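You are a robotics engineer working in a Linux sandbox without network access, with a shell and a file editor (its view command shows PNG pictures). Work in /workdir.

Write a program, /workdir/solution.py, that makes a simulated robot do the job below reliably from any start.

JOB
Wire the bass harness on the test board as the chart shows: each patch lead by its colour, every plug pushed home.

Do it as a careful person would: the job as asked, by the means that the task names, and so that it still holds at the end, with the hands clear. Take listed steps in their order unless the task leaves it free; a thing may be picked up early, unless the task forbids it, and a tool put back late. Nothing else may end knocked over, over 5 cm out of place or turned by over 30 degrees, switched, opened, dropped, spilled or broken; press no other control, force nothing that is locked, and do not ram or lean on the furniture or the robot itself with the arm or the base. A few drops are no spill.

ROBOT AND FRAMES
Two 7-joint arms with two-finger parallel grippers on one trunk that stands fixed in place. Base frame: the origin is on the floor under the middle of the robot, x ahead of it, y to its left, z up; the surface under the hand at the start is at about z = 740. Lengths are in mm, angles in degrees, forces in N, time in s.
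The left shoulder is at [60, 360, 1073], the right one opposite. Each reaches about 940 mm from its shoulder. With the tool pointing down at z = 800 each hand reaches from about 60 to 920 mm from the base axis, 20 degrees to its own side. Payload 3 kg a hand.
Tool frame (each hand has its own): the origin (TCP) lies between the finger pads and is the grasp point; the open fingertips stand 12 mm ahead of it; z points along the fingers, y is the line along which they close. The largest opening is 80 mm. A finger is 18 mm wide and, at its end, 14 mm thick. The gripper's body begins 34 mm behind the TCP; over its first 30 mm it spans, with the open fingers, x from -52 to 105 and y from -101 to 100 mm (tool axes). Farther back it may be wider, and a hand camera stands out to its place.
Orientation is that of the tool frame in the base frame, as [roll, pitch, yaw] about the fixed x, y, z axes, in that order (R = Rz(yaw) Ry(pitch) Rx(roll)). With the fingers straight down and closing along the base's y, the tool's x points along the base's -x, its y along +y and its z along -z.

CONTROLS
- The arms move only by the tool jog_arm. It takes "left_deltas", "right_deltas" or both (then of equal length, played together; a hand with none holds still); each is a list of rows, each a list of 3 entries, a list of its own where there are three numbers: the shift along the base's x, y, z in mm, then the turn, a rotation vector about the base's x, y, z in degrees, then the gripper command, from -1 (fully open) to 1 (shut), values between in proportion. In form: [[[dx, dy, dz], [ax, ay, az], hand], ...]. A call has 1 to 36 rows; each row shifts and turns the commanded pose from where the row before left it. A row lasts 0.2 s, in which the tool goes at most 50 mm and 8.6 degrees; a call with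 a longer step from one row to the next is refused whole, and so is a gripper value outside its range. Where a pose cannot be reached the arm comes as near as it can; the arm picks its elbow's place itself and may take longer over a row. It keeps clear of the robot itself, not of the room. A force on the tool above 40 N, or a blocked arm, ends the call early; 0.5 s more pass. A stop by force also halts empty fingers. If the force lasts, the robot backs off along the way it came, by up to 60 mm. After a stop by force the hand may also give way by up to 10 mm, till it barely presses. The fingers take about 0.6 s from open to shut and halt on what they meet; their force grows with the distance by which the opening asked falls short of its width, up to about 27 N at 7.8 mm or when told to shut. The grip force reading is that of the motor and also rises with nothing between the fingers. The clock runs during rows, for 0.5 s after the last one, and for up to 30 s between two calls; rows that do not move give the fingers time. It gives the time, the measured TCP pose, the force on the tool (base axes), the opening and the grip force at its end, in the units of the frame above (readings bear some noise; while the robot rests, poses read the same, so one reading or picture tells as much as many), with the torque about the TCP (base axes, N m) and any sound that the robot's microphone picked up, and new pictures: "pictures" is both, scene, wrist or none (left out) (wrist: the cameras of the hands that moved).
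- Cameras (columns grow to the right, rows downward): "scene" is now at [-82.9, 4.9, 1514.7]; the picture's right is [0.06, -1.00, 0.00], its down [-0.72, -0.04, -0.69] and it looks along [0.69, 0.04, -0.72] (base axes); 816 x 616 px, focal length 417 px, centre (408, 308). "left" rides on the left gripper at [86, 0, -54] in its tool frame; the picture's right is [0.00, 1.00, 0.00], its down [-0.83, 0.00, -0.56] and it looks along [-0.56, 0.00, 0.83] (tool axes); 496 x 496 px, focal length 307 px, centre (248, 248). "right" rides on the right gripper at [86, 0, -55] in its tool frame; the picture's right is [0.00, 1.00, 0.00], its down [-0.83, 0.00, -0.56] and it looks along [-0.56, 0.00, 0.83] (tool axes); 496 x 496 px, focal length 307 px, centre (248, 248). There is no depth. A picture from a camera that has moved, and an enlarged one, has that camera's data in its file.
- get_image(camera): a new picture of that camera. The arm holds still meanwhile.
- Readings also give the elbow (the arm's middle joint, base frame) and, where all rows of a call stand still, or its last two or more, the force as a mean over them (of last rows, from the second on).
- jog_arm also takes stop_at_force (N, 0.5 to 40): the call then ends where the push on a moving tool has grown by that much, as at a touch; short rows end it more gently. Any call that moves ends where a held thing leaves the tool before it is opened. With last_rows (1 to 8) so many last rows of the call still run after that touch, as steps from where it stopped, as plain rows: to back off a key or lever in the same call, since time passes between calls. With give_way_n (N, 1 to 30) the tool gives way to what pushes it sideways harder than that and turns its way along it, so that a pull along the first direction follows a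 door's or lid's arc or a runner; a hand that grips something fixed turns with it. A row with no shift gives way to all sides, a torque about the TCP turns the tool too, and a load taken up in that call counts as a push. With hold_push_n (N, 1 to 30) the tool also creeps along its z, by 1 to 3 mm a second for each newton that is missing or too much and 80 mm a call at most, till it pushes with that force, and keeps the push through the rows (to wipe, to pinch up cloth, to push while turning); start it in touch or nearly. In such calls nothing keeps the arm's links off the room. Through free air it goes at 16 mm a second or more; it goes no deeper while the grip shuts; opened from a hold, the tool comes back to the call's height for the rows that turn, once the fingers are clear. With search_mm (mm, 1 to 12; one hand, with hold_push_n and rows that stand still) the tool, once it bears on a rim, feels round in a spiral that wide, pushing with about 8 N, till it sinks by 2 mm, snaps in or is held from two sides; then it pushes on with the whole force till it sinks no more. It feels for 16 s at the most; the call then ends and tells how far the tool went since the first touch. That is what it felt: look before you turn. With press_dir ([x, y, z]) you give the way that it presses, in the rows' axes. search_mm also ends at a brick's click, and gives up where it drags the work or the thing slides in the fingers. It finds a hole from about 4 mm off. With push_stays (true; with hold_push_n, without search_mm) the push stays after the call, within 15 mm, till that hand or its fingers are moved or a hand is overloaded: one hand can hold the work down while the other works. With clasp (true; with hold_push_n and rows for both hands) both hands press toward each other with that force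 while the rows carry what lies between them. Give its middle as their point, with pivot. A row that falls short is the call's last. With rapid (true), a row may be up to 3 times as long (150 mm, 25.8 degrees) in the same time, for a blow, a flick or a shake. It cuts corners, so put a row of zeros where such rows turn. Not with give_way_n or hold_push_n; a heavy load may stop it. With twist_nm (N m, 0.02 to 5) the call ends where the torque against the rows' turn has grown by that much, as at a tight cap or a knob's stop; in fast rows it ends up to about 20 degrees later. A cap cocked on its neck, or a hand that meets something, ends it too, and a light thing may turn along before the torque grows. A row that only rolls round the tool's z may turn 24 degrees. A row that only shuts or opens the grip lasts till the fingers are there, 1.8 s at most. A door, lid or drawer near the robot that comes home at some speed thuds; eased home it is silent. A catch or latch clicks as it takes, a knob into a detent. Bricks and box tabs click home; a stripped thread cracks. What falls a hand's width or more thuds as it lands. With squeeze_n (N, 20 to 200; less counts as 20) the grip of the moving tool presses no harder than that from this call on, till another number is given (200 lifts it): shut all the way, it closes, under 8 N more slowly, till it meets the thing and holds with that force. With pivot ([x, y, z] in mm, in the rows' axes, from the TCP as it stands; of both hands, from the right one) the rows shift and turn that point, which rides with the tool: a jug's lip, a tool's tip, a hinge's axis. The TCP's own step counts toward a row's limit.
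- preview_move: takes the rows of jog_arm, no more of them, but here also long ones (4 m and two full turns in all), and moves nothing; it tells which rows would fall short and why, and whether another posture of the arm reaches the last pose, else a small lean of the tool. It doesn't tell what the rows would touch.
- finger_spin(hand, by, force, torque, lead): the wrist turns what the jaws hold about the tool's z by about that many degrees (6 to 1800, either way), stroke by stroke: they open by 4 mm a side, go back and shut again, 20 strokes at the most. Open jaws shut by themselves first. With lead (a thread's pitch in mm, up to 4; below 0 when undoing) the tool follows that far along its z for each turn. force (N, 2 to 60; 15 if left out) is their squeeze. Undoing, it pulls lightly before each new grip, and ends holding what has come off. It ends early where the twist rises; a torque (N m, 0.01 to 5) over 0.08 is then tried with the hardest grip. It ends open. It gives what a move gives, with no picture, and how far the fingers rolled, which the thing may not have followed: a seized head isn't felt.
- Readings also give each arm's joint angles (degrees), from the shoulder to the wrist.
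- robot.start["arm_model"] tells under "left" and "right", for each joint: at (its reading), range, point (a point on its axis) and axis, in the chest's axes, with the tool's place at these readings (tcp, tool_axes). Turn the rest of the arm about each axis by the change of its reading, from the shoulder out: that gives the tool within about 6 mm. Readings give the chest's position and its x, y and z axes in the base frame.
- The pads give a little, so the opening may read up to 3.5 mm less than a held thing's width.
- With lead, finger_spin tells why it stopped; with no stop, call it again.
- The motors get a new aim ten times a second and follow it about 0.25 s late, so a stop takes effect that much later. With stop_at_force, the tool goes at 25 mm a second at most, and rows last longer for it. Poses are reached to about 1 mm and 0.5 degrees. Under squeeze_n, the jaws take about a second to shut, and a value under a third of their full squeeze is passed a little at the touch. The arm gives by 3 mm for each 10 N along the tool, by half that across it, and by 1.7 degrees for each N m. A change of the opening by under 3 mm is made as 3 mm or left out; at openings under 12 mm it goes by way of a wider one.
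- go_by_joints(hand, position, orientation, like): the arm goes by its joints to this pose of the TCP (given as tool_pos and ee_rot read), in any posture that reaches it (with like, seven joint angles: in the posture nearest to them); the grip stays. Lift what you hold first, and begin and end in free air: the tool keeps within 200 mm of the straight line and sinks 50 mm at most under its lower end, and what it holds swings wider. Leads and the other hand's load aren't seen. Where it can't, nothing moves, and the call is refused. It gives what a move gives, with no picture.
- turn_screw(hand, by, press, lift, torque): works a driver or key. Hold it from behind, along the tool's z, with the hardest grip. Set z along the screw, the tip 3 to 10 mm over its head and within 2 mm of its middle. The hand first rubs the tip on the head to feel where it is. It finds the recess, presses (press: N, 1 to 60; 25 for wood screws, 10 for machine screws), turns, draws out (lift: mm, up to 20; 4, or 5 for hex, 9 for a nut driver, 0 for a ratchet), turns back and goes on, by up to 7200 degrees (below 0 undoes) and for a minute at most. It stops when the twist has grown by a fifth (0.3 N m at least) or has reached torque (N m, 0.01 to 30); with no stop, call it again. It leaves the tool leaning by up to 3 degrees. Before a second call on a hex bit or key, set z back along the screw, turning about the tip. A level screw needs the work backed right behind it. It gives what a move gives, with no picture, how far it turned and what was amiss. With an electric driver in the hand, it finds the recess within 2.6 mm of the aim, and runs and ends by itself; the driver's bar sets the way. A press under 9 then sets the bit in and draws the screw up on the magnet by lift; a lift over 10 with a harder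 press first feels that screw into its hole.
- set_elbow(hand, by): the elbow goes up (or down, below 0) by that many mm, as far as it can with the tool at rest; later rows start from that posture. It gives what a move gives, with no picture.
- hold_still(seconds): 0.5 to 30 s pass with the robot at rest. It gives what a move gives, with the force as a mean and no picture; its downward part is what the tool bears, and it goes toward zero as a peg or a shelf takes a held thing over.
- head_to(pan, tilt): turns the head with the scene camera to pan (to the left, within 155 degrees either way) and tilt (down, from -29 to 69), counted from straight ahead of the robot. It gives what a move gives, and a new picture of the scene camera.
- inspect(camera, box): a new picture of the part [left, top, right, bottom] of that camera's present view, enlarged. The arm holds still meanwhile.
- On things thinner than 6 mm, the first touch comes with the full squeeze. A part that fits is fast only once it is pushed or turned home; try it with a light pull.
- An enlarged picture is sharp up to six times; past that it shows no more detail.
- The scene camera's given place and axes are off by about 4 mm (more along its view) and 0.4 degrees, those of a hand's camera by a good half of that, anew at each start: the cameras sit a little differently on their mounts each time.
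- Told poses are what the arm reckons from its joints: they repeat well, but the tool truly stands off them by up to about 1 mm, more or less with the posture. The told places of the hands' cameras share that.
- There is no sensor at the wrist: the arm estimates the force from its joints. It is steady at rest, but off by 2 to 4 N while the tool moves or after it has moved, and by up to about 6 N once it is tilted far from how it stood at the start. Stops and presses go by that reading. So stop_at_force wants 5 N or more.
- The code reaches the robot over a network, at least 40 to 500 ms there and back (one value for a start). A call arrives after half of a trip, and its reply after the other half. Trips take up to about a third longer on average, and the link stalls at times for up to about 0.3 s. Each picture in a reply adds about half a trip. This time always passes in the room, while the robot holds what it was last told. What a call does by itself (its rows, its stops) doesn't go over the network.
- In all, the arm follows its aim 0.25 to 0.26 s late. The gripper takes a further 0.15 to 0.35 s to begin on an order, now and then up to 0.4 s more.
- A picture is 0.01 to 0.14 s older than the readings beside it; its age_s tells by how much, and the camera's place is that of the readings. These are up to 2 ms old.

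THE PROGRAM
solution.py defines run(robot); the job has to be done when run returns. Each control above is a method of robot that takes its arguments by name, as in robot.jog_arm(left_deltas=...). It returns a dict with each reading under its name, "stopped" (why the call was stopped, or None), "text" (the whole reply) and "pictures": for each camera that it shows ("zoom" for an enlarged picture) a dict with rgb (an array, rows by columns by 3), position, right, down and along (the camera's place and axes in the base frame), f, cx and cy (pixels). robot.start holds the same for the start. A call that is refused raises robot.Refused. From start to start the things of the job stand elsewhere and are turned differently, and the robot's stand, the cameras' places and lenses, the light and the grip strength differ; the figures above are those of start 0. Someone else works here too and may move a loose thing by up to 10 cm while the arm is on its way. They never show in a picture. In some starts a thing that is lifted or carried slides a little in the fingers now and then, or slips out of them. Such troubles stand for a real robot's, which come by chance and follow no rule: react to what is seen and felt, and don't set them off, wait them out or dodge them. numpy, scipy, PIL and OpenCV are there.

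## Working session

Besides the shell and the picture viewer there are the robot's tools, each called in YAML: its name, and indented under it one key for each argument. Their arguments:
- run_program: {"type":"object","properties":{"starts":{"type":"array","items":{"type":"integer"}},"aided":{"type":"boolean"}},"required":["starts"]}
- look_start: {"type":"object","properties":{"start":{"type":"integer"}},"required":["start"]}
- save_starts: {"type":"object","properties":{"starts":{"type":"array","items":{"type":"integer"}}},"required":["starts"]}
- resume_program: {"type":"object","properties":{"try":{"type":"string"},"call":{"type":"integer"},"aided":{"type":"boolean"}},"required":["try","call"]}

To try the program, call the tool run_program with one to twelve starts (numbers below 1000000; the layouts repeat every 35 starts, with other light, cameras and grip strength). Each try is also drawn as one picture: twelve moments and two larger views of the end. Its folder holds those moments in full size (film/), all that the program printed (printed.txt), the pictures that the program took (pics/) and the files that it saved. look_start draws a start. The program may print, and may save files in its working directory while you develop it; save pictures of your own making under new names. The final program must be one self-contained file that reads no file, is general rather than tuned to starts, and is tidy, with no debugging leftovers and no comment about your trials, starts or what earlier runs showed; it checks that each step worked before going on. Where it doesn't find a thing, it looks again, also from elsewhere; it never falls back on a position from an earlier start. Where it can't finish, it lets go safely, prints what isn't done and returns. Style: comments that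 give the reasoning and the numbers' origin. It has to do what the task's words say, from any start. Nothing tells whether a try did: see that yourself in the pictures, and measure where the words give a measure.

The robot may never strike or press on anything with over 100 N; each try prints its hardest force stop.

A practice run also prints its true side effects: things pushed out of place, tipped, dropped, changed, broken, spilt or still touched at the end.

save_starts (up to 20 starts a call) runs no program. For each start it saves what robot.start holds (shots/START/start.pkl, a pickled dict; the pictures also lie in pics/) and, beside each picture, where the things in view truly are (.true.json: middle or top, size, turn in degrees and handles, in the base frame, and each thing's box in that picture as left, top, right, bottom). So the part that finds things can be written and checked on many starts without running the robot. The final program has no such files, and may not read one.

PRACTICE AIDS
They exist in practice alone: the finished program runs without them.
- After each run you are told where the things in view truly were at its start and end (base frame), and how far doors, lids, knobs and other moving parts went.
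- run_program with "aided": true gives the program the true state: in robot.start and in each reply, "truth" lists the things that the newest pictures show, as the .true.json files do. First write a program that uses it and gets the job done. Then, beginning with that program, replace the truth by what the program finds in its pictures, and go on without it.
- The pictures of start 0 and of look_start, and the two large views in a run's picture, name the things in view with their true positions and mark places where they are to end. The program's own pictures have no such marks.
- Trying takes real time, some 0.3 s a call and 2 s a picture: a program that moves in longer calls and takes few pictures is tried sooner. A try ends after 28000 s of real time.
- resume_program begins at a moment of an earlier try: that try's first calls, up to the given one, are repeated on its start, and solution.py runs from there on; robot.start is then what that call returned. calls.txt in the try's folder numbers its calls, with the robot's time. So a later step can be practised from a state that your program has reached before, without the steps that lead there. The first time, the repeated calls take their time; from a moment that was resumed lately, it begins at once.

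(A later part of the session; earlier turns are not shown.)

```bash
cd /workdir; cat src/p3_leads.py src/p4_close.py
```

```text
# ==== Finding the leads =========================================================================

@dataclass
class Plug:
    place: np.ndarray                           # middle of the barrel
    yaw: float                                  # where the pin points
    score: float = 0.0

    def at(self, ahead):
        return self.place + np.multiply.outer(ahead, heading(self.yaw))


@dataclass
class Lead:
    plugs: list = field(default_factory=list)
    cord: np.ndarray = field(default_factory=lambda: np.zeros((0, 3)))      # points of its middle line
    run: np.ndarray = field(default_factory=lambda: np.zeros(0))            # their way to the nearer of these plugs
    gaps: np.ndarray = field(default_factory=lambda: np.zeros((0, 3)))      # covered points: x, y and way

    def course(self, k):
        """The cord's direction at its point k, toward the nearer plug."""
        near = np.linalg.norm(self.cord - self.cord[k], axis=1) < 10
        offsets = self.cord[near] - self.cord[near].mean(0)
        line = np.linalg.svd(offsets)[2][0]
        return -line if (offsets @ line) @ self.run[near] > 0 else line

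    def points(self):
        """Points along all of the lead."""
        return np.vstack([self.cord] + [plug.at(np.arange(-24.0, 29, 2)) for plug in self.plugs])

    def open_loop(self):
        """Whether the legs lie well apart, so that a pinch takes one alone. A loop that stands
        on edge would be creased by it."""
        legs = [self.cord[abs(self.run - run) < 4, :2] for run in (100, 130)]
        return len(self.plugs) == 2 and all(len(leg) and np.linalg.norm(np.ptp(leg, axis=0)) > 22 for leg in legs)

    def burden(self, other):
        """How likely another lead is to come along if this one is lifted: it slides off near the
        plugs, but not near the middle. Mere touching counts less than lying on top."""
        tree = spatial.cKDTree(np.vstack([other.points()[:, :2], [[1e4, 1e4]]]))
        covered = self.gaps[tree.query(self.gaps[:, :2])[0] < 2, 2]
        touched = self.run[tree.query(self.cord[:, :2])[0] < 5]
        return max(covered.max(initial=0), 0.3 * touched.max(initial=0))


class TopView:
    """A picture laid out on a level plane at 1 mm a pixel, with a map for each colour that is
    near 1 on that lead and near 0 elsewhere."""

    def __init__(self, view, box, z=TABLE + 4, blocks=()):
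        self.view = view
        self.grid = level_grid(*box, z)
        self.valid = view.sees(self.grid)
        log = cv2.GaussianBlur(log_of(view.sample(self.grid)), (0, 0), 0.7)
        if self.valid.any():
            log -= np.median(log[self.valid], 0)        # most of it is the grey table
        self.light = log.mean(-1)
        self.maps = {colour: self.narrow(tint, 0.0) for colour, tint in tints(log).items()}
        # White stands out in all three channels from the table near by, which may lie in shade.
        pale = log.min(-1)
        nearby = cv2.medianBlur(np.clip(np.where(self.valid, pale, 0) * 100 + 160, 0, 255).astype(np.uint8), 41)
        self.maps["white"] = self.narrow(pale, (nearby.astype(np.float32) - 160) / 100) / 0.4
        # The blocks on the board have white print and a green battery.
        for colour, alike in (("white", blocks), ("green", blocks[:1])):
            self.maps[colour] *= view.sample(self.grid, view.uncovered(alike)) > 0.99

    def narrow(self, image, floor):
        """Keeps what rises over the floor and is narrower than 19 mm: plugs and cords, but not
        furniture or patches of light."""
        broad = cv2.morphologyEx(np.where(self.valid, image, np.float32(9)), cv2.MORPH_OPEN, disc(19))
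        return np.where(self.valid, np.maximum(image - np.maximum(broad, floor), 0), 0)

    def value(self, image, points):
        """A map's value where these points of space appear in it."""
        camera, sight = self.view.place, np.asarray(points, float) - self.view.place
        on_plane = camera + sight * (self.grid[0, 0, 2] - camera[2]) / np.minimum(sight[..., 2:], -1e-3)
        return read(image, (on_plane - self.grid[0, 0])[..., 1::-1])

    def holds(self, points):
        """Whether all these points lie well inside the plane's part that was laid out."""
        return ((points > self.grid[8, 8]) & (points < self.grid[-9, -9]))[:, :2].all()

    def others(self, colour):
        return np.maximum.reduce([self.maps[other] for other in COLOURS if other != colour])

    def plugs(self, colour, most=2):
        """The likeliest plugs: a filled barrel with bare flanks and a black boot behind it."""
        image = self.maps[colour]
        solid = cv2.GaussianBlur(cv2.morphologyEx(image, cv2.MORPH_OPEN, disc(7)), (0, 0), 2)
        peaks = np.argwhere((solid >= cv2.dilate(solid, disc(11))) & (solid > 0.2))
        peaks = sorted(map(tuple, peaks), key=lambda peak: -solid[peak])[:14]
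        found = []
        for peak in peaks:
            level = float(solid[peak])
            plug = Plug(self.grid[peak], 0.0)
            for shifts, yaws in ((np.arange(-12, 13, 2.0), np.arange(-180, 180, 10.0)),
                                 (np.arange(-2, 2.1, 0.5), np.arange(-8, 9, 2.0))):
                plug = self.best_plug(image, level, plug.place, shifts, plug.yaw + yaws)
            plug.score *= min(1.0, 0.5 + level)
            found.append(plug)
        plugs = []
        for plug in sorted(found, key=lambda plug: -plug.score):
            apart = all(np.linalg.norm(plug.at(np.array([-9.0, 0, 9]))[:, None] - other.at(np.array([-9.0, 0, 9])),
                                       axis=-1).min() > 8 for other in plugs)
            if plug.score > 0.8 and apart and len(plugs) < most and self.holds(plug.at(np.array([-21.0, 0, 12]))):
                plugs.append(plug)
        return plugs

    def best_plug(self, image, level, place, shifts, yaws):
        ahead, aside = heading(yaws)[:, None, None, None], heading(yaws + 90)[:, None, None, None]
        place = np.array([*place[:2], self.grid[0, 0, 2]])
        places = place + shifts[:, None, None] * ahead + shifts[:, None] / 3 * aside

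        def patch(image, along, across):
            along, across = (a.reshape(-1, 1) for a in np.meshgrid(along, across))
            return self.value(image, places[..., None, :] + (along * ahead + across * aside)[:, :, None])

        def filled(along, across):
            return np.clip(patch(image, along, across) / level, 0, 1).mean(-1)

        barrel = np.arange(-12, 13, 3.0)
        around = patch(self.light, (16, 19, 22), (-9, 9)).mean(-1), patch(self.light, (-16, -19, -22), (-9, 9)).mean(-1)
        boot = np.clip(np.maximum(*around) - patch(self.light, (-17, -18.5, -20), (-1, 1)).mean(-1), 0, 0.8) / 0.8
        score = (0.7 * filled(barrel, (-4, -2, 0, 2, 4)) - 0.5 * filled(barrel, (-8.5, 8.5))
                 - 0.2 * filled((17, 19), (-3, 0, 3)) + 0.3 * boot + 0.15 * filled((-27, -30, -33), (0,)))
        k = np.unravel_index(score.argmax(), score.shape)
        return Plug(places[k], float(wrap(yaws[k[0]])), float(score[k]))

    def cord_points(self, colour, plugs):
        """Points 2 mm apart on the ridges of a colour's map, outside the plugs."""
        image = cv2.GaussianBlur(self.maps[colour], (0, 0), 0.8)
        level = np.mean([self.value(image, plug.place) for plug in plugs]) if plugs else 1.0
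        points = self.grid[(image > max(0.16, 0.27 * level)) & (image > 0.8 * cv2.dilate(image, disc(5)))]
        for plug in plugs:
            points = points[np.linalg.norm((points[:, None] - plug.at(np.arange(-12.0, 27, 2)))[..., :2], axis=-1).min(1) > 9]
        if len(points) == 0:
            return points
        tree = spatial.cKDTree(points)
        points = np.array([points[near].mean(0) for near in tree.query_ball_point(points, 2.9)])
        return points[np.unique(np.rint(points / 2), axis=0, return_index=True)[1]]

    def lead(self, colour, more=()):
        """A lead's plugs and the cord that hangs together with them. With `more` top views from
        other places, the cord's height is measured; without, it is taken to lie on the table."""
        plugs = self.plugs(colour)
        points = self.cord_points(colour, plugs)
        if not plugs or len(points) < 3:
            return Lead(plugs)
        flat = np.vstack([plug.at(-BARREL_HALF - BOOT) for plug in plugs] + [points])
        links = link_cord(flat, len(plugs))
        cord = self.raise_cord(colour, flat, links, more) if more else flat
        run, gaps = np.zeros(len(cord)), []
        for point, before in links:
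            run[point] = run[before] + np.linalg.norm(cord[point] - cord[before])
            jump = np.linalg.norm(flat[point] - flat[before])
            if jump > 4.5:
                gaps += [[*each[:2], run[point]] for each in np.linspace(cord[point], cord[before], int(jump))[1:-1]]
        keep = (run > 0) & (run < CORD_LONG)
        return Lead(plugs, cord[keep], run[keep], np.reshape(gaps, (-1, 3)))

    def raise_cord(self, colour, points, links, more):
        """Slides each point along its line of sight to where the other views show the cord too,
        without sudden steps between linked points (dynamic programming, from the far ends in)."""
        heights = CORD_R + np.arange(0.0, 150, 2)
        sight = points - self.view.place
        tries = self.view.place + sight[:, None] * ((TABLE + heights - self.view.place[2]) / sight[:, 2:])[..., None]
        own = np.maximum(self.value(self.maps[colour], points), 0.2)[:, None]
        match = np.mean([np.where(top.view.sees(tries), np.minimum(top.value(top.maps[colour], tries) / own, 1.2), 0.4)
                         for top in more], 0)
        cost = 0.001 * heights - match          # in doubt, the lower
        step = 0.03 * abs(heights - heights[:, None]) + 0.003 * (heights - heights[:, None]) ** 2
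        for point, before in links[::-1]:
            cost[before] += (cost[point] + step).min(1)
        best = cost.argmin(1)
        for point, before in links:
            best[point] = (cost[point] + step[best[before]]).argmin()
        return tries[np.arange(len(points)), best]


def link_cord(points, ends):
    """Walks along the points from the first few, the plugs' boots, and lists each point that it
    gets to with the one before it. It may jump 20 mm, which takes it under a plug or cord that
    lies across, but jumps cost extra, so it doesn't cut across the loop."""
    a, b = spatial.cKDTree(points).query_pairs(20, output_type="ndarray").T
    step = np.linalg.norm(points[a] - points[b], axis=1)
    cost = sparse.csr_matrix((step + 0.3 * np.maximum(step - 4, 0) ** 2 + 1e-3, (a, b)), (len(points),) * 2)
    paid, before, _ = sparse.csgraph.dijkstra(cost, False, range(ends), True, min_only=True)
    return [(point, before[point]) for point in np.argsort(paid) if before[point] >= 0]


# ==== Close measurements with a hand camera =====================================================

def climb(score, start, steps, reach=3, rounds=4):
    """Coarse-to-fine grid search. `score` rates many rows of parameters at once."""
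    best = np.asarray(start, float)
    offsets = np.array(list(itertools.product(range(-reach, reach + 1), repeat=len(best))))
    for k in range(rounds):
        tries = best + offsets * np.asarray(steps) / 2.5 ** k
        rating = score(tries, 2.5 ** -k)
        best = tries[rating.argmax()]
    return best, float(rating.max())


def contrast(bright, dark, full=0.6):
    """Near 1 where `bright` is at least `full` (a logarithm) over `dark`."""
    return np.tanh((bright - dark) / full)


def camera_error(view, pose, width):
    """Where the camera truly sits, less its told place (tool axes), or None. It is told some
    3 mm wrong, but the dark finger pads are where the robot says, so three edges of each pad
    fix it: the tip, the joint with the pale finger, and the far rear edge."""
    along = np.linspace(0.2, 0.8, 5)[:, None]
    edges, outward = [], []
    for side in (-1, 1):
        inner, outer = side * (width / 2 + 1), side * (width / 2 + PAD_THICK)
        for a, b, out in (([PAD_X, inner, PAD_TIP], [PAD_X, outer, PAD_TIP], [0, 0, 1]),
                          ([PAD_X, outer, PAD_TIP], [PAD_X, outer, PAD_REAR], [0, side, 0]),
                          ([-PAD_X, inner, PAD_REAR], [-PAD_X, outer, PAD_REAR], [0, 0, -1])):
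            edges.append(a + along * np.subtract(b, a))
            outward.append(np.tile(out, (len(along), 1)))
    edges, outward = np.vstack(edges), np.vstack(outward)
    grey = log_of(cv2.GaussianBlur(view.rgb.mean(-1), (0, 0), 1.0))

    def score(errors, scale):
        points, gap = edges - errors[:, None], max(1.2 * scale, 0.35) * outward
        return contrast(view.sample(on_tool(pose, points + gap), grey),
                        view.sample(on_tool(pose, points - gap), grey), 1.0).mean(1)

    error, rating = climb(score, np.zeros(3), np.full(3, 1.2), reach=7)
    return error if rating > 0.3 else None


def find_ring(view, board, place, spread):
    """The middle of a socket's ring near this place, and the ring's radius, both as they would
    be in the plane of the board's face; or None."""
    plane = board.axes()[1:]
    turn = np.radians(np.arange(0, 360, 10))
    circle = np.stack([np.cos(turn), np.sin(turn)], -1) @ plane
    grey = cv2.GaussianBlur(view.rgb.mean(-1), (0, 0), 1.0)
    log = log_of(grey)

    def around(tries, image, share, more):
        return view.sample(place + (tries[:, :2] @ plane)[:, None] + (share * tries[:, 2, None, None] + more) * circle, image)

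    def likeness(tries, scale):
        rim = contrast(around(tries, log, 1, -1.2 * scale), around(tries, log, 1, 1.2 * scale), 1.0)
        return (0.8 * rim + 0.2 * contrast(around(tries, log, 0.75, 0), around(tries, log, 0, 0.8))).mean(1)

    def sharpness(tries, scale):                # on plain values, as logarithms shift a blurred edge
        gap = max(0.4 * scale, 0.15)
        return (around(tries, grey, 1, -gap) - around(tries, grey, 1, gap)).mean(1)

    rough, rating = climb(likeness, [0, 0, RING_R], [spread / 8, spread / 8, spread / 60], reach=8, rounds=2)
    best, _ = climb(sharpness, rough, [0.15, 0.15, 0.15], reach=4)
    return (place + best[:2] @ plane, best[2]) if rating > 0.5 else None


def plug_map(view, colour):
    """A picture in which this colour of plug stands about 1 over black things."""
    log = log_of(cv2.GaussianBlur(view.rgb, (0, 0), 1.0))
    return log.mean(-1) / 1.6 if colour == "white" else tints(log)[colour]


def barrel_shift(view, colour, plug, low, high):
    """How far a plug lies ahead of where it is thought to be (between low and high), or None if
    it isn't there. Seen from above or behind, the step from the barrel to the black boot tells."""
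    image, shifts = plug_map(view, colour), np.arange(low, high, 0.25)

    def level(steps):
        return view.sample(plug.at(shifts[:, None] + steps - BARREL_HALF) + [0, 0, BOOT_R - 0.5], image).mean(1)

    boot = level(-np.arange(0.5, 4, 0.5))
    best = (level(np.arange(0.5, 4, 0.5)) - boot).argmax()
    DEBUG(None, "shift", colour, shifts[best], int((level(np.arange(1.0, 18)) - boot)[best] * 100))
    return shifts[best] if (level(np.arange(1.0, 18)) - boot)[best] > 0.4 else None


def find_held_plug(view, pose, colour):
    """The middle of the barrel between the fingers and how far its pin points upward; or None.
    The barrel hides the pin, but three arcs fix the plug: the rear rim against the pads (its
    size gives the distance), the foot of the black boot, and the front rim."""
    image = plug_map(view, colour)
    # Each arc: place along the plug, radius, angles from the top, +1 if the plug's colour is inside.
    arcs = ((1 - BARREL_HALF, RIM_R, np.r_[-105:-64:5, 65:106:5], 1),
            (-BARREL_HALF, BOOT_R, np.r_[-85:86:10], -1),
            (BARREL_HALF - 1, RIM_R, np.r_[-45:46:5], 1))
    along, radius, turn, inside = (np.concatenate([np.broadcast_to(arc[k], arc[2].shape) for arc in arcs])[:, None]
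                                   for k in range(4))
    forward, left, up = heading(pose[3]), heading(pose[3] + 90), np.array([0, 0, 1.0])
    start = on_tool(pose, [0, 0, 9]) - (BARREL_HALF - 1) * forward
    sight = (start - view.place) / np.linalg.norm(start - view.place)
    ways = np.array([np.cross(sight, left), sight, left])
    # Glare may leave the barrel's top only a third of its colour. With the map capped near that
    # level, the edge of the fully coloured rear face can't pass for the front rim.
    capped = image if colour == "white" else 2 * np.minimum(image, 0.45)

    def plug(tries):
        """The rear face's middle and the plug's axis, from steps across and along the sight."""
        tilt = np.radians(tries[..., :1])
        return start + tries[..., 1:] @ ways[:tries.shape[-1] - 1], np.cos(tilt) * forward + np.sin(tilt) * up

    def score(tries, gap):
        rear, axis = plug(tries[:, None])
        middle = rear + (along + BARREL_HALF) * axis
        out = np.sin(np.radians(turn)) * left + np.cos(np.radians(turn)) * np.cross(axis, left)
        pair = middle + (radius - inside * gap) * out, middle + (radius + inside * gap) * out
        return contrast(*(np.where(along[:, 0] > 0, view.sample(points, capped), view.sample(points, image))
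                          for points in pair)).mean(1)

    rough, _ = climb(lambda tries, scale: score(tries, 0.7), np.zeros(3), [1.8, 0.7, 0.8], reach=9, rounds=1)
    best, rating = climb(lambda tries, scale: score(tries, max(0.4 * scale, 0.15)), np.r_[rough, 0], [1.0, 0.3, 1.5, 0.3])
    rear, axis = plug(best)
    DEBUG(None, "fit", best, rating)
    return (rear + BARREL_HALF * axis, float(best[0])) if rating > 0.4 else None
```

```bash
cd /workdir; cat src/p5_arm.py src/debug.py
```

```text
# ==== One arm ===================================================================================

def pose_of(place, yaw=0.0, pitch=0.0, roll=0.0):
    """Poses are six numbers: the TCP's place, then the angles that tool_axes takes."""
    return np.array([*place, yaw, pitch, roll], float)


def moved(pose, shift):
    return pose + np.r_[shift, 0, 0, 0]


def raised(pose, by):
    return moved(pose, [0, 0, by])


def on_tool(pose, points):
    """Base coordinates of points given in the tool frame."""
    return pose[:3] + np.asarray(points, float) @ tool_axes(*pose[3:]).T


def tip_drop(pitch):
    """How far the lowest edge of the fingertips lies under the TCP."""
    return FINGER_END * np.cos(np.radians(pitch)) + FINGER_HALF * abs(np.sin(np.radians(pitch)))


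def lattice(x0, x1, y0, y1, z0, z1, step):
    axes = [np.linspace(a, b, int((b - a) // step) + 2) for a, b in ((x0, x1), (y0, y1), (z0, z1))]
    return np.stack(np.meshgrid(*axes), -1).reshape(-1, 3)


BODY_POINTS = np.vstack([lattice(*part, 22 if part[4] > -200 else 60) for part in HAND_PARTS])


def finger_points(opening):
    rings = [finger_corners(opening, side).reshape(3, 8, 3) for side in (-1, 1)]
    return np.vstack([(ring[k] + share * (ring[k + 1] - ring[k]))
                      for ring in rings for k in (0, 1) for share in (0, 0.5, 1)])


class Arm:
    """The robot's rows are steps from the pose last commanded, so this class keeps that pose."""

    def __init__(self, robot, hand):
        self.robot, self.hand = robot, hand
        self.side = 1 if hand == "left" else -1
        self.shoulder = np.array([60.0, 360.0 * self.side, 1073.0])     # task description
        self.home = pose_of([400, 515 * self.side, 1060])   # leaves the table in the head camera's view
        self.reply = robot.start
        self.aim = np.zeros(6)
        self.aim = self.pose()
        self.opening = 80.0
        self.camera_error = None                # true place of its camera less the told one, tool axes
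        self.set_down_at = self.aim             # where what it holds goes if a step fails

    # ---- readings
    def pose(self):
        axes = Rotation.from_euler("xyz", self.reply[self.hand + "_ee_rot"], degrees=True).as_matrix()
        yaw, roll, pitch = Rotation.from_matrix(axes @ np.diag([-1.0, 1, -1])).as_euler("ZXY", degrees=True)
        return pose_of(self.reply[self.hand + "_tool_pos"], self.aim[3] + wrap(yaw - self.aim[3]), -pitch, roll)

    def width(self):
        return self.reply[self.hand + "_grip_width"]

    def force(self):
        return np.array(self.reply.get(self.hand + "_mean force", self.reply[self.hand + "_force"]), float)

    def parked(self):
        return abs(self.aim - self.home).max() < 3

    def holds(self):
        """Shut fingers read 0 when empty; the pads give, so the 4 mm cord reads about 2."""
        return self.opening == 0 and self.width() > 0.7

    def heard(self, sound):
        return any(line.startswith("heard") and sound in line for line in self.reply["text"].splitlines())

    # ---- reach
    def limits(self, pose):
        """How much is left at a pose of the arm's length, in mm, and of its last joint's range,
        in degrees. The wrist's middle lies 207 mm behind the TCP and 88 mm aside, and gets 715 mm
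        from the shoulder at most; the joint turns 119 degrees outward and 209 inward (arm_model)."""
        axes = tool_axes(*pose[3:])
        flange = pose[:3] - 207 * axes[:, 2] - self.shoulder
        out = flange - axes[:, 2] * (flange @ axes[:, 2])
        out /= np.linalg.norm(out)
        twist = np.degrees(np.arctan2(-out @ axes[:, 1], -out @ axes[:, 0]))
        expected = pose[3] - np.degrees(np.arctan2(flange[1], flange[0]))
        twist = self.side * (expected + wrap(twist - expected))
        return 705 - np.linalg.norm(flange - 88 * out), min(107 - twist, twist + 195)

    def slack(self, pose):
        """How easily a pose is reached; negative if it isn't, or lies far across the trunk."""
        length, twist = self.limits(pose)
        return min(length, 3 * twist, 2 * (self.side * pose[1] + 300))

    def within_reach(self, pose):
        """The pose, drawn level toward the shoulder as far as the arm's length demands."""
        inward = (self.shoulder - pose[:3]) * [1, 1, 0]
        nearer = (moved(pose, share * inward) for share in np.arange(0, 0.5, 0.01))
        return next((each for each in nearer if self.limits(each)[0] > 5), pose)

    # ---- moving
    def jog(self, rows, **options):
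        options.setdefault("pictures", "none")
        self.reply = self.robot.jog_arm(**{self.hand + "_deltas": rows}, **options)
        if self.reply["stopped"]:
            DEBUG(None, "stop", options.get("stop_at_force"), len(rows), self.reply["stopped"][15:75], self.reply["stopped"][75:135])
            self.aim = self.pose()
        return self.reply["stopped"]

    def rows_to(self, pose, step):
        """Rows for a straight move of at most `step` mm and 8 degrees each."""
        start, way = self.aim, pose - self.aim
        count = int(max(np.linalg.norm(way[:3]) / step, abs(way[3:]).sum() / 8)) + 1
        rows = []
        for k in range(count):
            a, b = start + way * k / count, start + way * (k + 1) / count
            turn = Rotation.from_matrix(tool_axes(*b[3:]) @ tool_axes(*a[3:]).T).as_rotvec(degrees=True)
            rows.append([(b - a)[:3].tolist(), turn.tolist(), 1 - self.opening / 40])
        self.aim = pose.copy()
        return rows

    def still(self, count):
        return [[[0, 0, 0], [0, 0, 0], 1 - self.opening / 40]] * count

    def move(self, *poses, step=40.0, rest=1, **options):
        """Goes through the poses; returns why it was stopped, or None."""
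        rows = [row for pose in poses for row in self.rows_to(pose, step)] + self.still(rest)
        for k in range(0, len(rows), 36):
            if self.jog(rows[k:k + 36], **options):
                return self.reply["stopped"]
        return None

    def miss(self):
        return np.linalg.norm((self.pose() - self.aim)[:3])

    def go(self, *poses, **options):
        """A move through free air, which has to arrive. After a stop under load the commanded
        pose is known to a few mm only; the miss in free air sets that right."""
        stopped = self.move(*poses, **options)
        if not stopped and self.miss() > 2.5:
            stopped = self.jog(self.still(3))   # it may just be late
        if not stopped and self.miss() > 2.5:
            DEBUG(None, "resync", self.aim, self.pose() - self.aim, self.force(), self.reply[self.hand + "_joint angles"])
            self.aim = self.pose()
            stopped = self.move(poses[-1], **{**options, "rest": 3})
        if stopped:
            raise Failed(f"the {self.hand} arm met with a force")
        if self.miss() > 6:
            DEBUG(None, "short", self.aim, self.pose(), self.force(), self.reply[self.hand + "_joint angles"])
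            self.aim = self.pose()
            raise Failed(f"the {self.hand} arm didn't reach its aim")

    def untwist(self):
        """Brings the arm home in its starting posture, if the shoulder has swung round."""
        joints = self.reply[self.hand + "_joint angles"]
        if max(abs(joints[0]), abs(joints[2])) > 110:
            self.move(self.within_reach(raised(self.aim, max(self.home[2] + 50 - self.aim[2], 0))))
            self.reply = self.robot.go_by_joints(
                hand=self.hand, position=self.home[:3].tolist(), like=list(self.robot.start[self.hand + "_joint angles"]),
                orientation=Rotation.from_matrix(tool_axes(*self.home[3:])).as_euler("xyz", degrees=True).tolist())
            DEBUG(None, "untwist", joints, self.reply[self.hand + "_joint angles"])
            self.aim = self.home
            self.aim = self.pose()

    def settle(self, pose):
        """The joints stick a little, so the arm stops up to 1 mm off its aim. Aiming past the
        pose by most of the miss halves that."""
        for _ in range(3):
            miss = pose - self.pose()
            if abs(miss[1:3]).max() < 0.35 and abs(miss[3:]).max() < 0.6:
                break
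            self.go(self.aim + 0.7 * miss, rest=1)

    def grip(self, opening):
        self.opening, self.set_down_at = opening, self.aim
        if self.jog(self.still(5)):             # a jolt at the table halts the fingers halfway
            self.jog(self.still(5))

    # ---- looking
    def view(self, picture, hidden=()):
        pose = self.pose()
        shift = 0.0 if self.camera_error is None else tool_axes(*pose[3:]) @ self.camera_error
        return View(picture, [*hidden, *self.own_parts()], shift)

    def own_parts(self):
        """The fingers and the hand's body, with a margin, as they cover the hand's picture."""
        pose, width = self.pose(), self.width()
        fingers = [np.vstack([finger_corners(width + more, side) + [0, 0, 1.5] for more in (-3, 5)]) for side in (-1, 1)]
        return [on_tool(pose, part) for part in fingers + [corners(-24, 34, -101, 101, -40, -31)]]

    def look(self, hidden=()):
        return self.view(self.robot.get_image(camera=self.hand)["pictures"][self.hand], hidden)

    def zoom(self, points, hidden=()):
        """An enlarged picture that holds these points. The camera's data come from the task
        description, which is close enough to choose the part."""
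        pose = self.pose()
        right, down, along = np.array([[0, 1, 0], [-0.83, 0, -0.56], [-0.56, 0, 0.83]]) @ tool_axes(*pose[3:]).T
        whole = View(dict(rgb=np.zeros((496, 496, 3)), position=on_tool(pose, [86, 0, -54]),
                          right=right, down=down, along=along, f=307, cx=248, cy=248))
        reply = self.robot.inspect(camera=self.hand, box=zoom_box(whole, points))
        return self.view(reply["pictures"]["zoom"], hidden)


def zoom_box(view, points):
    """A box of the picture's own shape round these points; six times is as sharp as it gets."""
    size = np.array(view.rgb.shape[1::-1])
    pixels = np.clip(view.project(points).reshape(-1, 2), 0, size)
    half = size / 2 * np.clip(((np.ptp(pixels, axis=0) + 12) / size).max(), 1 / 6, 1)
    middle = np.clip((pixels.min(0) + pixels.max(0)) / 2, half, size - half)
    return [int(a) for a in np.rint(np.r_[middle - half, middle + half])]


import pickle as _pk
_N=[0]
def DEBUG(job,*a,**k):
    f=lambda x:(np.round(x,1).tolist() if isinstance(x,(np.ndarray,float,np.floating)) else (x[:60] if isinstance(x,str) else x))
    _N[0]+=1
    with open('log.txt','a') as o: print(_N[0],'t%d'%max(m.reply['t'] for m in job.arms) if job else '  ',*[f(x) for x in a],file=o)
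    if 'top' in k:
        top=k['top'];im=top.view.sample(top.grid)[...,::-1];im=im*(110/np.median(im[top.valid]));im[~top.valid]*=.4
        im=np.ascontiguousarray(np.clip(im,0,255).astype(np.uint8)[::-1,::-1]);o=top.grid[-1,-1];cam=top.view.place
        def px(p):
            p=cam+(p-cam)*(o[2]-cam[2])/(p[2]-cam[2]);return (int(round(o[1]-p[1])),int(round(o[0]-p[0])))
        if 'lead' in k:
            L=k['lead']
            for p in L.cord: cv2.circle(im,px(p),0,(255,0,255) if p[2]<TABLE+7 else (0,255,255),-1)
            for g in L.gaps: cv2.circle(im,px(np.r_[g[:2],744]),0,(255,255,255),-1)
            for p in L.plugs: cv2.arrowedLine(im,px(p.at(14.)),px(p.at(44.)),(0,255,255),1,tipLength=.3)
            if 'k' in k:
                for p in footprint(a[2],a[3])[::3]: cv2.circle(im,px(p),0,(0,0,0),-1)
        cv2.imwrite('d%03d_%s.png'%(_N[0],a[0].split()[0]),im)
    if 'view' in k:
        m=k['arm'];v=k['view']
        _pk.dump(dict(rgb=v.rgb.astype(np.uint8),position=v.place,right=v.axes[0],down=v.axes[1],along=v.axes[2],f=v.f,cx=v.centre[0]+.5,cy=v.centre[1]+.5,pose=m.pose(),width=m.width(),colour=k['colour'],args=a,board=(job.board.x,job.board.y,job.board.yaw)),open('h%03d_%s.pkl'%(_N[0],a[0]),'wb'))
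    if job and max(m.reply['t'] for m in job.arms)>TMAX and a[0]=='TROUBLE': raise Failed('debug time cap')
TMAX=1500
```

```bash
cd /workdir; sed -n 1,360p src/p6_job.py
```

```text
# ==== The job ===================================================================================

PITCH = 15.0        # lean of the hand that holds a plug: its body then clears the board's blocks
GRIP_BACK = 3.0     # the fingers stand this far behind the barrel's middle, to keep off the socket
PIN_GRIP = 27.0     # from there to where they miss the barrel by 2 mm and take the pin
BARREL_WIDTHS = (9.0, 12.0)     # what the opening may read on the 11 mm barrel, as the pads give
PIN_WIDTHS = (0.7, 12.0)        # and on a pin, or on the barrel's very end
PLUG_OPEN = 23.0    # opening that fits between plugs 36 mm apart
PLUG_U = -96.0      # where plugs are laid out: room for the hand to turn, the loop still on the table
HANG, HANG_BACK = 380.0, 58.0   # a lead that hangs from one plug ends this far under and behind the TCP


@dataclass
class Grip:
    arm: Arm
    pose: np.ndarray
    opening: float                              # on the way down
    widths: tuple                               # what it has to read once shut


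def box_round(points, margin):
    low, high = np.min(points, 0) - margin, np.max(points, 0) + margin
    return low[0], high[0], low[1], high[1]


def footprint(pose, opening, along=FINGER_HALF + 1.5):
    """Points on the table that the fingers sweep as they shut."""
    across = opening / 2 + FINGER_THICK + 1
    a, b = (x.reshape(-1, 1) for x in np.meshgrid(np.arange(-along, along + 0.1, 1.5), np.arange(-across, across, 1.5)))
    return on_tool(pose, [0, 0, FINGER_END - 3]) + a * heading(pose[3]) + b * heading(pose[3] + 90)


class Job:
    def __init__(self, robot):
        self.robot = robot
        self.arms = [Arm(robot, hand) for hand in HANDS]
        self.board = self.chart = self.wiring = None
        self.scene_error = Rotation.identity()  # of the head camera, from the board seen by both kinds
        self.whole = None                       # that camera's last whole picture
        self.leads = {}                         # colour: the lead as last seen
        self.clutter = {}                       # colour: points of it that the head camera saw
        self.laid = {}                          # colour: where its loose plugs lie ready
        self.seated = set()                     # sockets with their plug home
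        self.proud = {}                         # socket: how far its plug stands off from home
        self.sockets = {}                       # (hand, socket): its place as that hand measured it

    # ---- getting about ---------------------------------------------------------------------

    def room(self, pose, opening):
        """How far the hand stays from the board and the chart, and its body from the table."""
        body = on_tool(pose, BODY_POINTS)
        fingers = clearance(on_tool(pose, finger_points(opening)), self.board, self.chart).min()
        return min(fingers + 3, clearance(body, self.board, self.chart).min(), body[:, 2].min() - TABLE - 8)

    def travel(self, arm, pose, **options):
        """Up, over and down, no higher than it takes to clear everything; the other arm is parked."""
        for other in self.arms:
            if other is not arm:
                self.park(other)
        self.fly(arm, pose, **options)

    def fly(self, arm, pose, lowest=TABLE + 85, **options):
        for height in np.arange(lowest, TABLE + 400, 45):
            a, b = (raised(end, max(height - end[2], 0)) for end in (arm.aim, pose))
            if self.chart is None or all(self.room(a + share * (b - a), arm.opening) > 10 for share in np.linspace(0, 1, 14)):
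                break
        arm.go(a, b, pose, **options)

    def park(self, arm):
        arm.untwist()
        if not arm.parked():
            self.fly(arm, arm.home)

    def viewpoint(self, target, height, turn=0.0, arms=None):
        """An arm and a pose from which its camera looks down on the target from this height, as
        steeply as the reach allows, with the target clear of the fingers."""
        choices = []
        for arm, slant, yaw in itertools.product(arms or self.arms, (5, 15, 25, 35, 45), (0, -30, 30, -60, 60)):
            pose = pose_of([0, 0, 0], turn + yaw, slant - 26)
            camera = [*target[:2], TABLE + height] - height * np.tan(np.radians(slant)) * heading(pose[3])
            pose[:3] = camera - on_tool(pose, [86, 0, -54])
            slack = arm.slack(pose)
            if slack > 35 and self.room(pose, 80) > 45:
                choices.append((slant + abs(yaw) / 4 - slack / 60, len(choices), arm, pose))
        if not choices:
            raise Failed("no hand can look there")
        return min(choices)[2:]

    def covers(self):
        """What hides the table from a camera, or would be taken for a loose plug."""
        return [chart_corners(self.chart)] + [
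            self.board.to_base(corners(-39, 0, SOCKET_V[k] - 8, SOCKET_V[k] + 8, SOCKET_UP - 7, SOCKET_UP + 7))
            for k in self.seated]

    def top_view(self, view, box, z=TABLE + 4):
        return TopView(view, box, z, block_corners(self.board))

    # ---- first look ------------------------------------------------------------------------

    def scene(self):
        """The head camera's picture, with the arms out of the way."""
        for arm in self.arms:
            self.park(arm)
        self.whole = View(self.robot.get_image(camera="scene")["pictures"]["scene"], turn=self.scene_error)
        return self.whole

    def scene_part(self, points, hidden=()):
        """The enlarged part of that picture that holds these points."""
        picture = self.robot.inspect(camera="scene", box=zoom_box(self.whole, points))["pictures"]["zoom"]
        return View(picture, hidden, turn=self.scene_error)

    def scenes(self, sought):
        """That picture, and then others with the head turned, for as long as something is sought."""
        yield self.scene()
        for pan, tilt in ((-12, 40), (12, 48), (0, 44)):
            self.robot.head_to(pan=pan, tilt=tilt)
            yield self.scene()
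        raise Failed(f"the {sought} can't be made out")

    def prepare(self):
        for whole in self.scenes("board"):
            self.board = find_board(self.scene_part(corners(520, 820, -440, 380, TABLE, TABLE + 80)))
            if self.board:
                break
        # The hands measure the board's two ends. That also tells how the head camera sits
        # askew; one degree of that is 20 mm on the table.
        seen, ends = [socket_place(self.board, socket) for socket in (0, 7)], []
        for arm, socket in zip(self.arms, (0, 7)):
            self.calibrate(arm)
            ends.append(self.measure_socket(arm, socket, 24))
        row, middle = ends[0] - ends[1], np.mean(ends, 0)
        self.board = Frame(middle[0], middle[1], np.degrees(np.arctan2(-row[0], row[1])))
        true = [socket_place(self.board, socket) for socket in (0, 7)]
        self.scene_error = Rotation.align_vectors(true - whole.place, seen - whole.place)[0]
        DEBUG(self, "prepared", self.board.x, self.board.y, self.board.yaw, np.mean(true, 0) - np.mean(seen, 0), self.scene_error.as_rotvec(degrees=True))
        for whole in self.scenes("chart"):
            chart = find_chart(whole, self.board)
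            if chart:
                view = self.scene_part(chart_corners(chart))
                self.chart = find_chart(view, self.board, chart) or chart
                self.wiring = read_chart(view, self.chart)
            if self.wiring:
                break

    def calibrate(self, arm):
        """Looks at the fingertips against the bare table."""
        arm.opening = 50.0
        for v in (70, -20, 150):
            self.travel(arm, pose_of(self.board.to_base([-190, arm.side * v, 85]), 0, -15), rest=2)
            view = arm.zoom(on_tool(arm.pose(), corners(-9, 9, -42, 42, -10, 14)))
            arm.camera_error = camera_error(view, arm.pose(), arm.width())
            if arm.camera_error is not None:
                return
        raise Failed(f"the {arm.hand} hand's camera doesn't show its fingertips")

    def measure_socket(self, arm, socket, spread=6.0):
        """A socket's place as seen from nearly the pose in which this hand will push the plug
        in, so that the arm's own errors drop out. The ring's size gives its distance."""
        for back, up in ((55, 14), (80, 35)):
            if (arm.hand, socket) not in self.sockets:
                guess = socket_place(self.board, socket)
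                arm.opening = 44.0
                self.travel(arm, pose_of(guess - back * heading(self.board.yaw) + [0, 0, up], self.board.yaw, PITCH), rest=2)
                view = arm.zoom(guess + corners(0, 0, -spread - 9, spread + 9, -spread - 9, spread + 9))
                ring = find_ring(view, self.board, guess, spread)
                if ring:
                    self.sockets[arm.hand, socket] = view.place + (ring[0] - view.place) * RING_R / ring[1]
        if (arm.hand, socket) not in self.sockets:
            raise Failed(f"socket {socket + 1} doesn't show")
        return self.sockets[arm.hand, socket]

    def survey(self):
        """Where all leads lie, by the head camera, one half of the table at a time."""
        self.chart = find_chart(self.scene(), self.board) or self.chart
        self.leads = {colour: Lead() for colour in COLOURS}
        self.clutter = {colour: np.zeros((0, 3)) for colour in COLOURS}
        for side in (1, -1):
            area = self.board.to_base(corners(-290, 300, -130 * side, 630 * side, 0, 0))
            top = self.top_view(self.scene_part(area, self.covers()), box_round(area, 0))
            for colour in COLOURS:
                lead = top.lead(colour)
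                self.leads[colour] = max(self.leads[colour], lead, key=lambda l: (len(l.plugs), len(l.cord)))
                self.clutter[colour] = np.vstack([self.clutter[colour], lead.points()])

    def open_sockets(self, colour):
        return [socket for socket in self.wiring[colour] if socket not in self.seated]

    # ---- laying a lead out -----------------------------------------------------------------

    def examine(self, colour, attempt):
        """The lead in space, from three pictures taken above it. Where the head camera didn't
        find it, it is sought behind the board, which hides that part of the table."""
        lead = self.leads[colour]
        if lead.plugs:
            # Part of the cord may be hidden; it then most likely runs on behind the plugs.
            points = np.vstack([lead.points()] + [plug.at(np.array([-60.0, -130])) for plug in lead.plugs])
            targets = [(points.min(0) + points.max(0)) / 2]
        else:
            targets = [self.board.to_base([u, v, 0]) for u, v in
                       ((70, 230), (70, -230), (70, 0), (-110, 170), (-110, -170), (0, 430), (0, -430))]
        for target in targets:
            try:
                arm, pose = self.viewpoint(target, 330, (0, 1, -1)[attempt % 3] * -50 * np.sign(target[1]))
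            except Failed:
                continue
            arm.opening = 80.0
            self.travel(arm, pose, rest=2)
            box = box_round([target], 230)
            top = self.top_view(arm.look(self.covers()), box)
            if top.plugs(colour):
                more = []
                for shift in ((-30, 50), (-30, -50)):
                    arm.go(moved(pose, shift[0] * heading(pose[3]) + shift[1] * heading(pose[3] + 90)), rest=2)
                    more.append(self.top_view(arm.look(self.covers()), box))
                self.leads[colour] = top.lead(colour, more)
                return top
        raise Failed(f"the {colour} lead is nowhere to be seen")

    def burdens(self, colour, top):
        """For each other loose lead: how much it burdens this one, and this one it."""
        lead = top.lead(colour)
        others = {other: top.lead(other) for other in COLOURS if other != colour and len(self.open_sockets(other)) == 2}
        return {other: (lead.burden(each), each.burden(lead)) for other, each in others.items()}

    def plan_pinch(self, colour, top, attempt):
        """The best way to pinch the cord near its middle, or None: with the fingers across it,
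        only this cord between them, and the hand clear of the board and the chart. Later attempts
        aim beside the middle, so that the plugs will lie one behind the other."""
        lead, others, choices = self.leads[colour], top.others(colour), []
        own = lead.points()
        ideal = min(lead.run.max(initial=0), CORD_LONG / 2) if len(lead.plugs) == 2 else CORD_LONG / 2
        ideal -= (0, 0, 25, 0, 25, 110)[attempt % 6]
        for k in np.flatnonzero((lead.run > 20) & (lead.run < CORD_LONG - 20))[::2]:
            point, course = lead.cord[k], lead.course(k)
            along = np.degrees(np.arctan2(course[1], course[0]))
            overhang = 2 * max(TABLE_FRONT - 10 - self.board.to_local(point)[0], 0)     # it sags there
            for askew, pitch, opening in itertools.product((0, -22, 22), (0, -18, 18, -32, 32), (22.0, 13.0)):
                cost = (abs(lead.run[k] - ideal) + abs(askew) / 2 + abs(pitch) / 2 + (22 - opening)
                        + 60 * course[2] ** 2 + overhang)
                choices += [(cost, k, wrap(along + askew + flip), pitch, opening) for flip in (0, 180)]
        best = (np.inf, None)
        for cost, k, yaw, pitch, opening in sorted(choices):
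            if cost >= best[0]:
                break
            # The fingertips go past the cord, or till they touch what it lies on.
            point = lead.cord[k]
            pose = pose_of(point, yaw, pitch)
            pose[:3] -= (FINGER_END - 3) * tool_axes(*pose[3:])[:, 2]
            on_base = clearance(point - [0, 0, 7], self.board, self.chart) < 4
            floor = TABLE + (BASE[4] if on_base and point[2] > TABLE + BASE[4] - 2 else 0)
            pose[2] = max(point[2] - 5, floor) + tip_drop(pitch)
            arm = max(self.arms, key=lambda arm: arm.slack(pose))
            if arm.slack(pose) < 0:
                continue
            spot = footprint(pose, opening)
            cost += 4 * (top.value(others, spot) > 0.45).sum() + abs(wrap(yaw)) / 40
            foreign = own[np.linalg.norm(own - point, axis=1) > 13]
            cost += 40 * (spatial.cKDTree(footprint(pose, opening, FINGER_HALF)).query(foreign)[0].min(initial=9) < 1.2)
            if cost >= best[0]:
                continue
            room = min(self.room(raised(pose, up), opening) for up in (3.5, 30, 60, 100))
            cost += 2 * max(14 - room, 0)
            if room > 6 and cost < best[0]:
                best = (cost, (arm, pose, opening, k))
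        return best[1]

    def pinch(self, colour, arm, pose, opening, k):
        """Takes the cord, after a last look from just above, as it may have been moved."""
        lead = self.leads[colour]
        arm.opening = opening
        self.travel(arm, raised(pose, 32), rest=2)
        piece = lead.cord[np.linalg.norm(lead.cord - lead.cord[k], axis=1) < 9]
        view = arm.look()
        if view.sees(piece).all():
            top = TopView(view, box_round(piece, 50), lead.cord[k, 2])
            shifts = np.arange(-7, 7.1, 0.5)[:, None] * heading(pose[3] + 90)
            found = top.value(top.maps[colour], piece + shifts[:, None]).mean(1)
            found = np.convolve(found, np.ones(5) / 5, "same")
            if found.max() < 0.25:
                raise Failed(f"the {colour} cord isn't where it was")
            pose = moved(pose, shifts[(found - 0.01 * np.linalg.norm(shifts, axis=1)).argmax()])
        self.touch_down(arm, pose)
        arm.grip(0.0)
        DEBUG(self, "pinched", arm.width(), arm.pose() - pose)
        if not arm.holds() or arm.width() > 4.8:        # more than one cord
            raise Failed(f"the fingers missed the {colour} cord")

    def touch_down(self, arm, pose):
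        """Lowers the open fingers to a light touch on the table, or to 4 mm under the pose. After
        a stop by force the hand barely presses, so the fingers can slide."""
        arm.go(raised(pose, 9), step=14)
        arm.aim = arm.pose()
        if arm.move(raised(pose, -4), step=1.6, stop_at_force=6) and arm.pose()[2] > pose[2] + 3:
            raise Failed("the fingers came down on something")

    def wanted_slot(self, colour):
        """The v at which a lead is best laid out: near its sockets, but beside the loops that
        the leads before it will make, and beside those of them that have yet to be laid out."""
        places, taken = np.arange(-480.0, 481, 5), []
        for each in COLOURS:
            ends = [SOCKET_V[socket] for socket in self.wiring[each]]
            cost = abs(places - np.mean(ends)) + sum(1e3 * (abs(places - v) < half) for v, half in taken)
            if each == colour:
                return places[cost.argmin()]
            taken.append((np.mean(ends), np.ptp(ends) / 2 + 85))
            if self.open_sockets(each):
                taken.append((places[cost.argmin()], 115))

    def crowding(self, colour):
        """A function that tells how much a strip of table (u from, to, v from, to) lacks of the
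        38 mm that it should keep from the other leads, so that fingers fit in between."""
        others = [self.board.to_local(self.clutter[other]) for other in COLOURS if other != colour]
        for other in COLOURS:
            if other != colour and not self.open_sockets(other):
                ends = [SOCKET_V[socket] for socket in self.wiring[other]]
                others.append(lattice(-170, -40, min(ends), max(ends), 0, 0, 15))
        tree = spatial.cKDTree(np.vstack(others + [[[1e4, 1e4, 0]]])[:, :2])
        return lambda *strip: max(38 - tree.query(lattice(*strip, 0, 0, 12)[:, :2])[0].min(), 0)

    def free_places(self, colour, leg):
        """Where a lead's plugs may be laid, as (u, v), best first. They lie 70 mm apart, with
        `leg` mm of cord behind them; a long leg needs the deeper table beside the board."""
        crowd, want = self.crowding(colour), self.wanted_slot(colour)
        places = [(u, v) for u, v in itertools.product((PLUG_U, PLUG_U + 25, 0.0, 60.0), np.arange(-480.0, 481, 5))
                  if (u < -50 or abs(v) > BASE[3] + 75) and u - leg > TABLE_FRONT - 35]
        return sorted(places, key=lambda at: abs(at[1] - want) + abs(at[0] - PLUG_U)
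                      + 9 * crowd(at[0] - 120, at[0] + 25, at[1] - 35, at[1] + 35))

    def plan_laying(self, colour, arm, yaw, leg):
        """The poses that lay a hanging lead down. The hand sinks and draws back at once, so the
        plugs tip over with their pins toward the board; these touch 11 mm ahead of the barrels."""
        high = leg + 40
        # The top of the loop lies across the way it is drawn.
        yaws = sorted(self.board.yaw + np.array([90, -90]), key=lambda each: abs(each - yaw))
        for (u, v), lean, yaw in itertools.product(self.free_places(colour, leg), (0, 15, 30), yaws):
            # A leaning hand reaches farther across; it comes upright as it sinks.
            pitch = -lean * arm.side * np.sign(yaw)
            poses = [pose_of(self.board.to_base([u + 11 - back * high, v, max(up * high, 25)]), yaw, pitch * up)
                     for back, up in ((0, 1), (0.12, 0.83), (0.32, 0.64), (0.57, 0.38), (0.86, 0.1))]
            if all(arm.slack(pose) > 0 and self.room(pose, 24) > 10 for pose in poses):
                return poses
        raise Failed(f"there is no room to lay the {colour} lead down")

    def lay_out(self, colour, attempt, waiting=()):
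        """Brings a loose lead to where its plugs can be taken, after any lead that lies on it. A
        plain, free loop goes by the middle of its cord, anything else rather by a plug."""
        self.survey()
        top = self.examine(colour, attempt)
        for other, (borne, given) in self.burdens(colour, top).items():
            if borne > given and other not in waiting and attempt < 4:
                self.lay_out(other, attempt, (*waiting, colour))
                self.survey()
                top = self.examine(colour, attempt)
                break
        lead, pinch = self.leads[colour], self.plan_pinch(colour, top, attempt)
        plain = (pinch and lead.open_loop() and lead.run[pinch[-1]] > CORD_LONG / 2 - 30
                 and all(borne < 60 for borne, _ in self.burdens(colour, top).values()))
        DEBUG(self, "lead", colour, len(lead.plugs), len(lead.cord), lead.run.max(initial=0), lead.open_loop(), str(self.burdens(colour, top)), plain, top=top, lead=lead)
```

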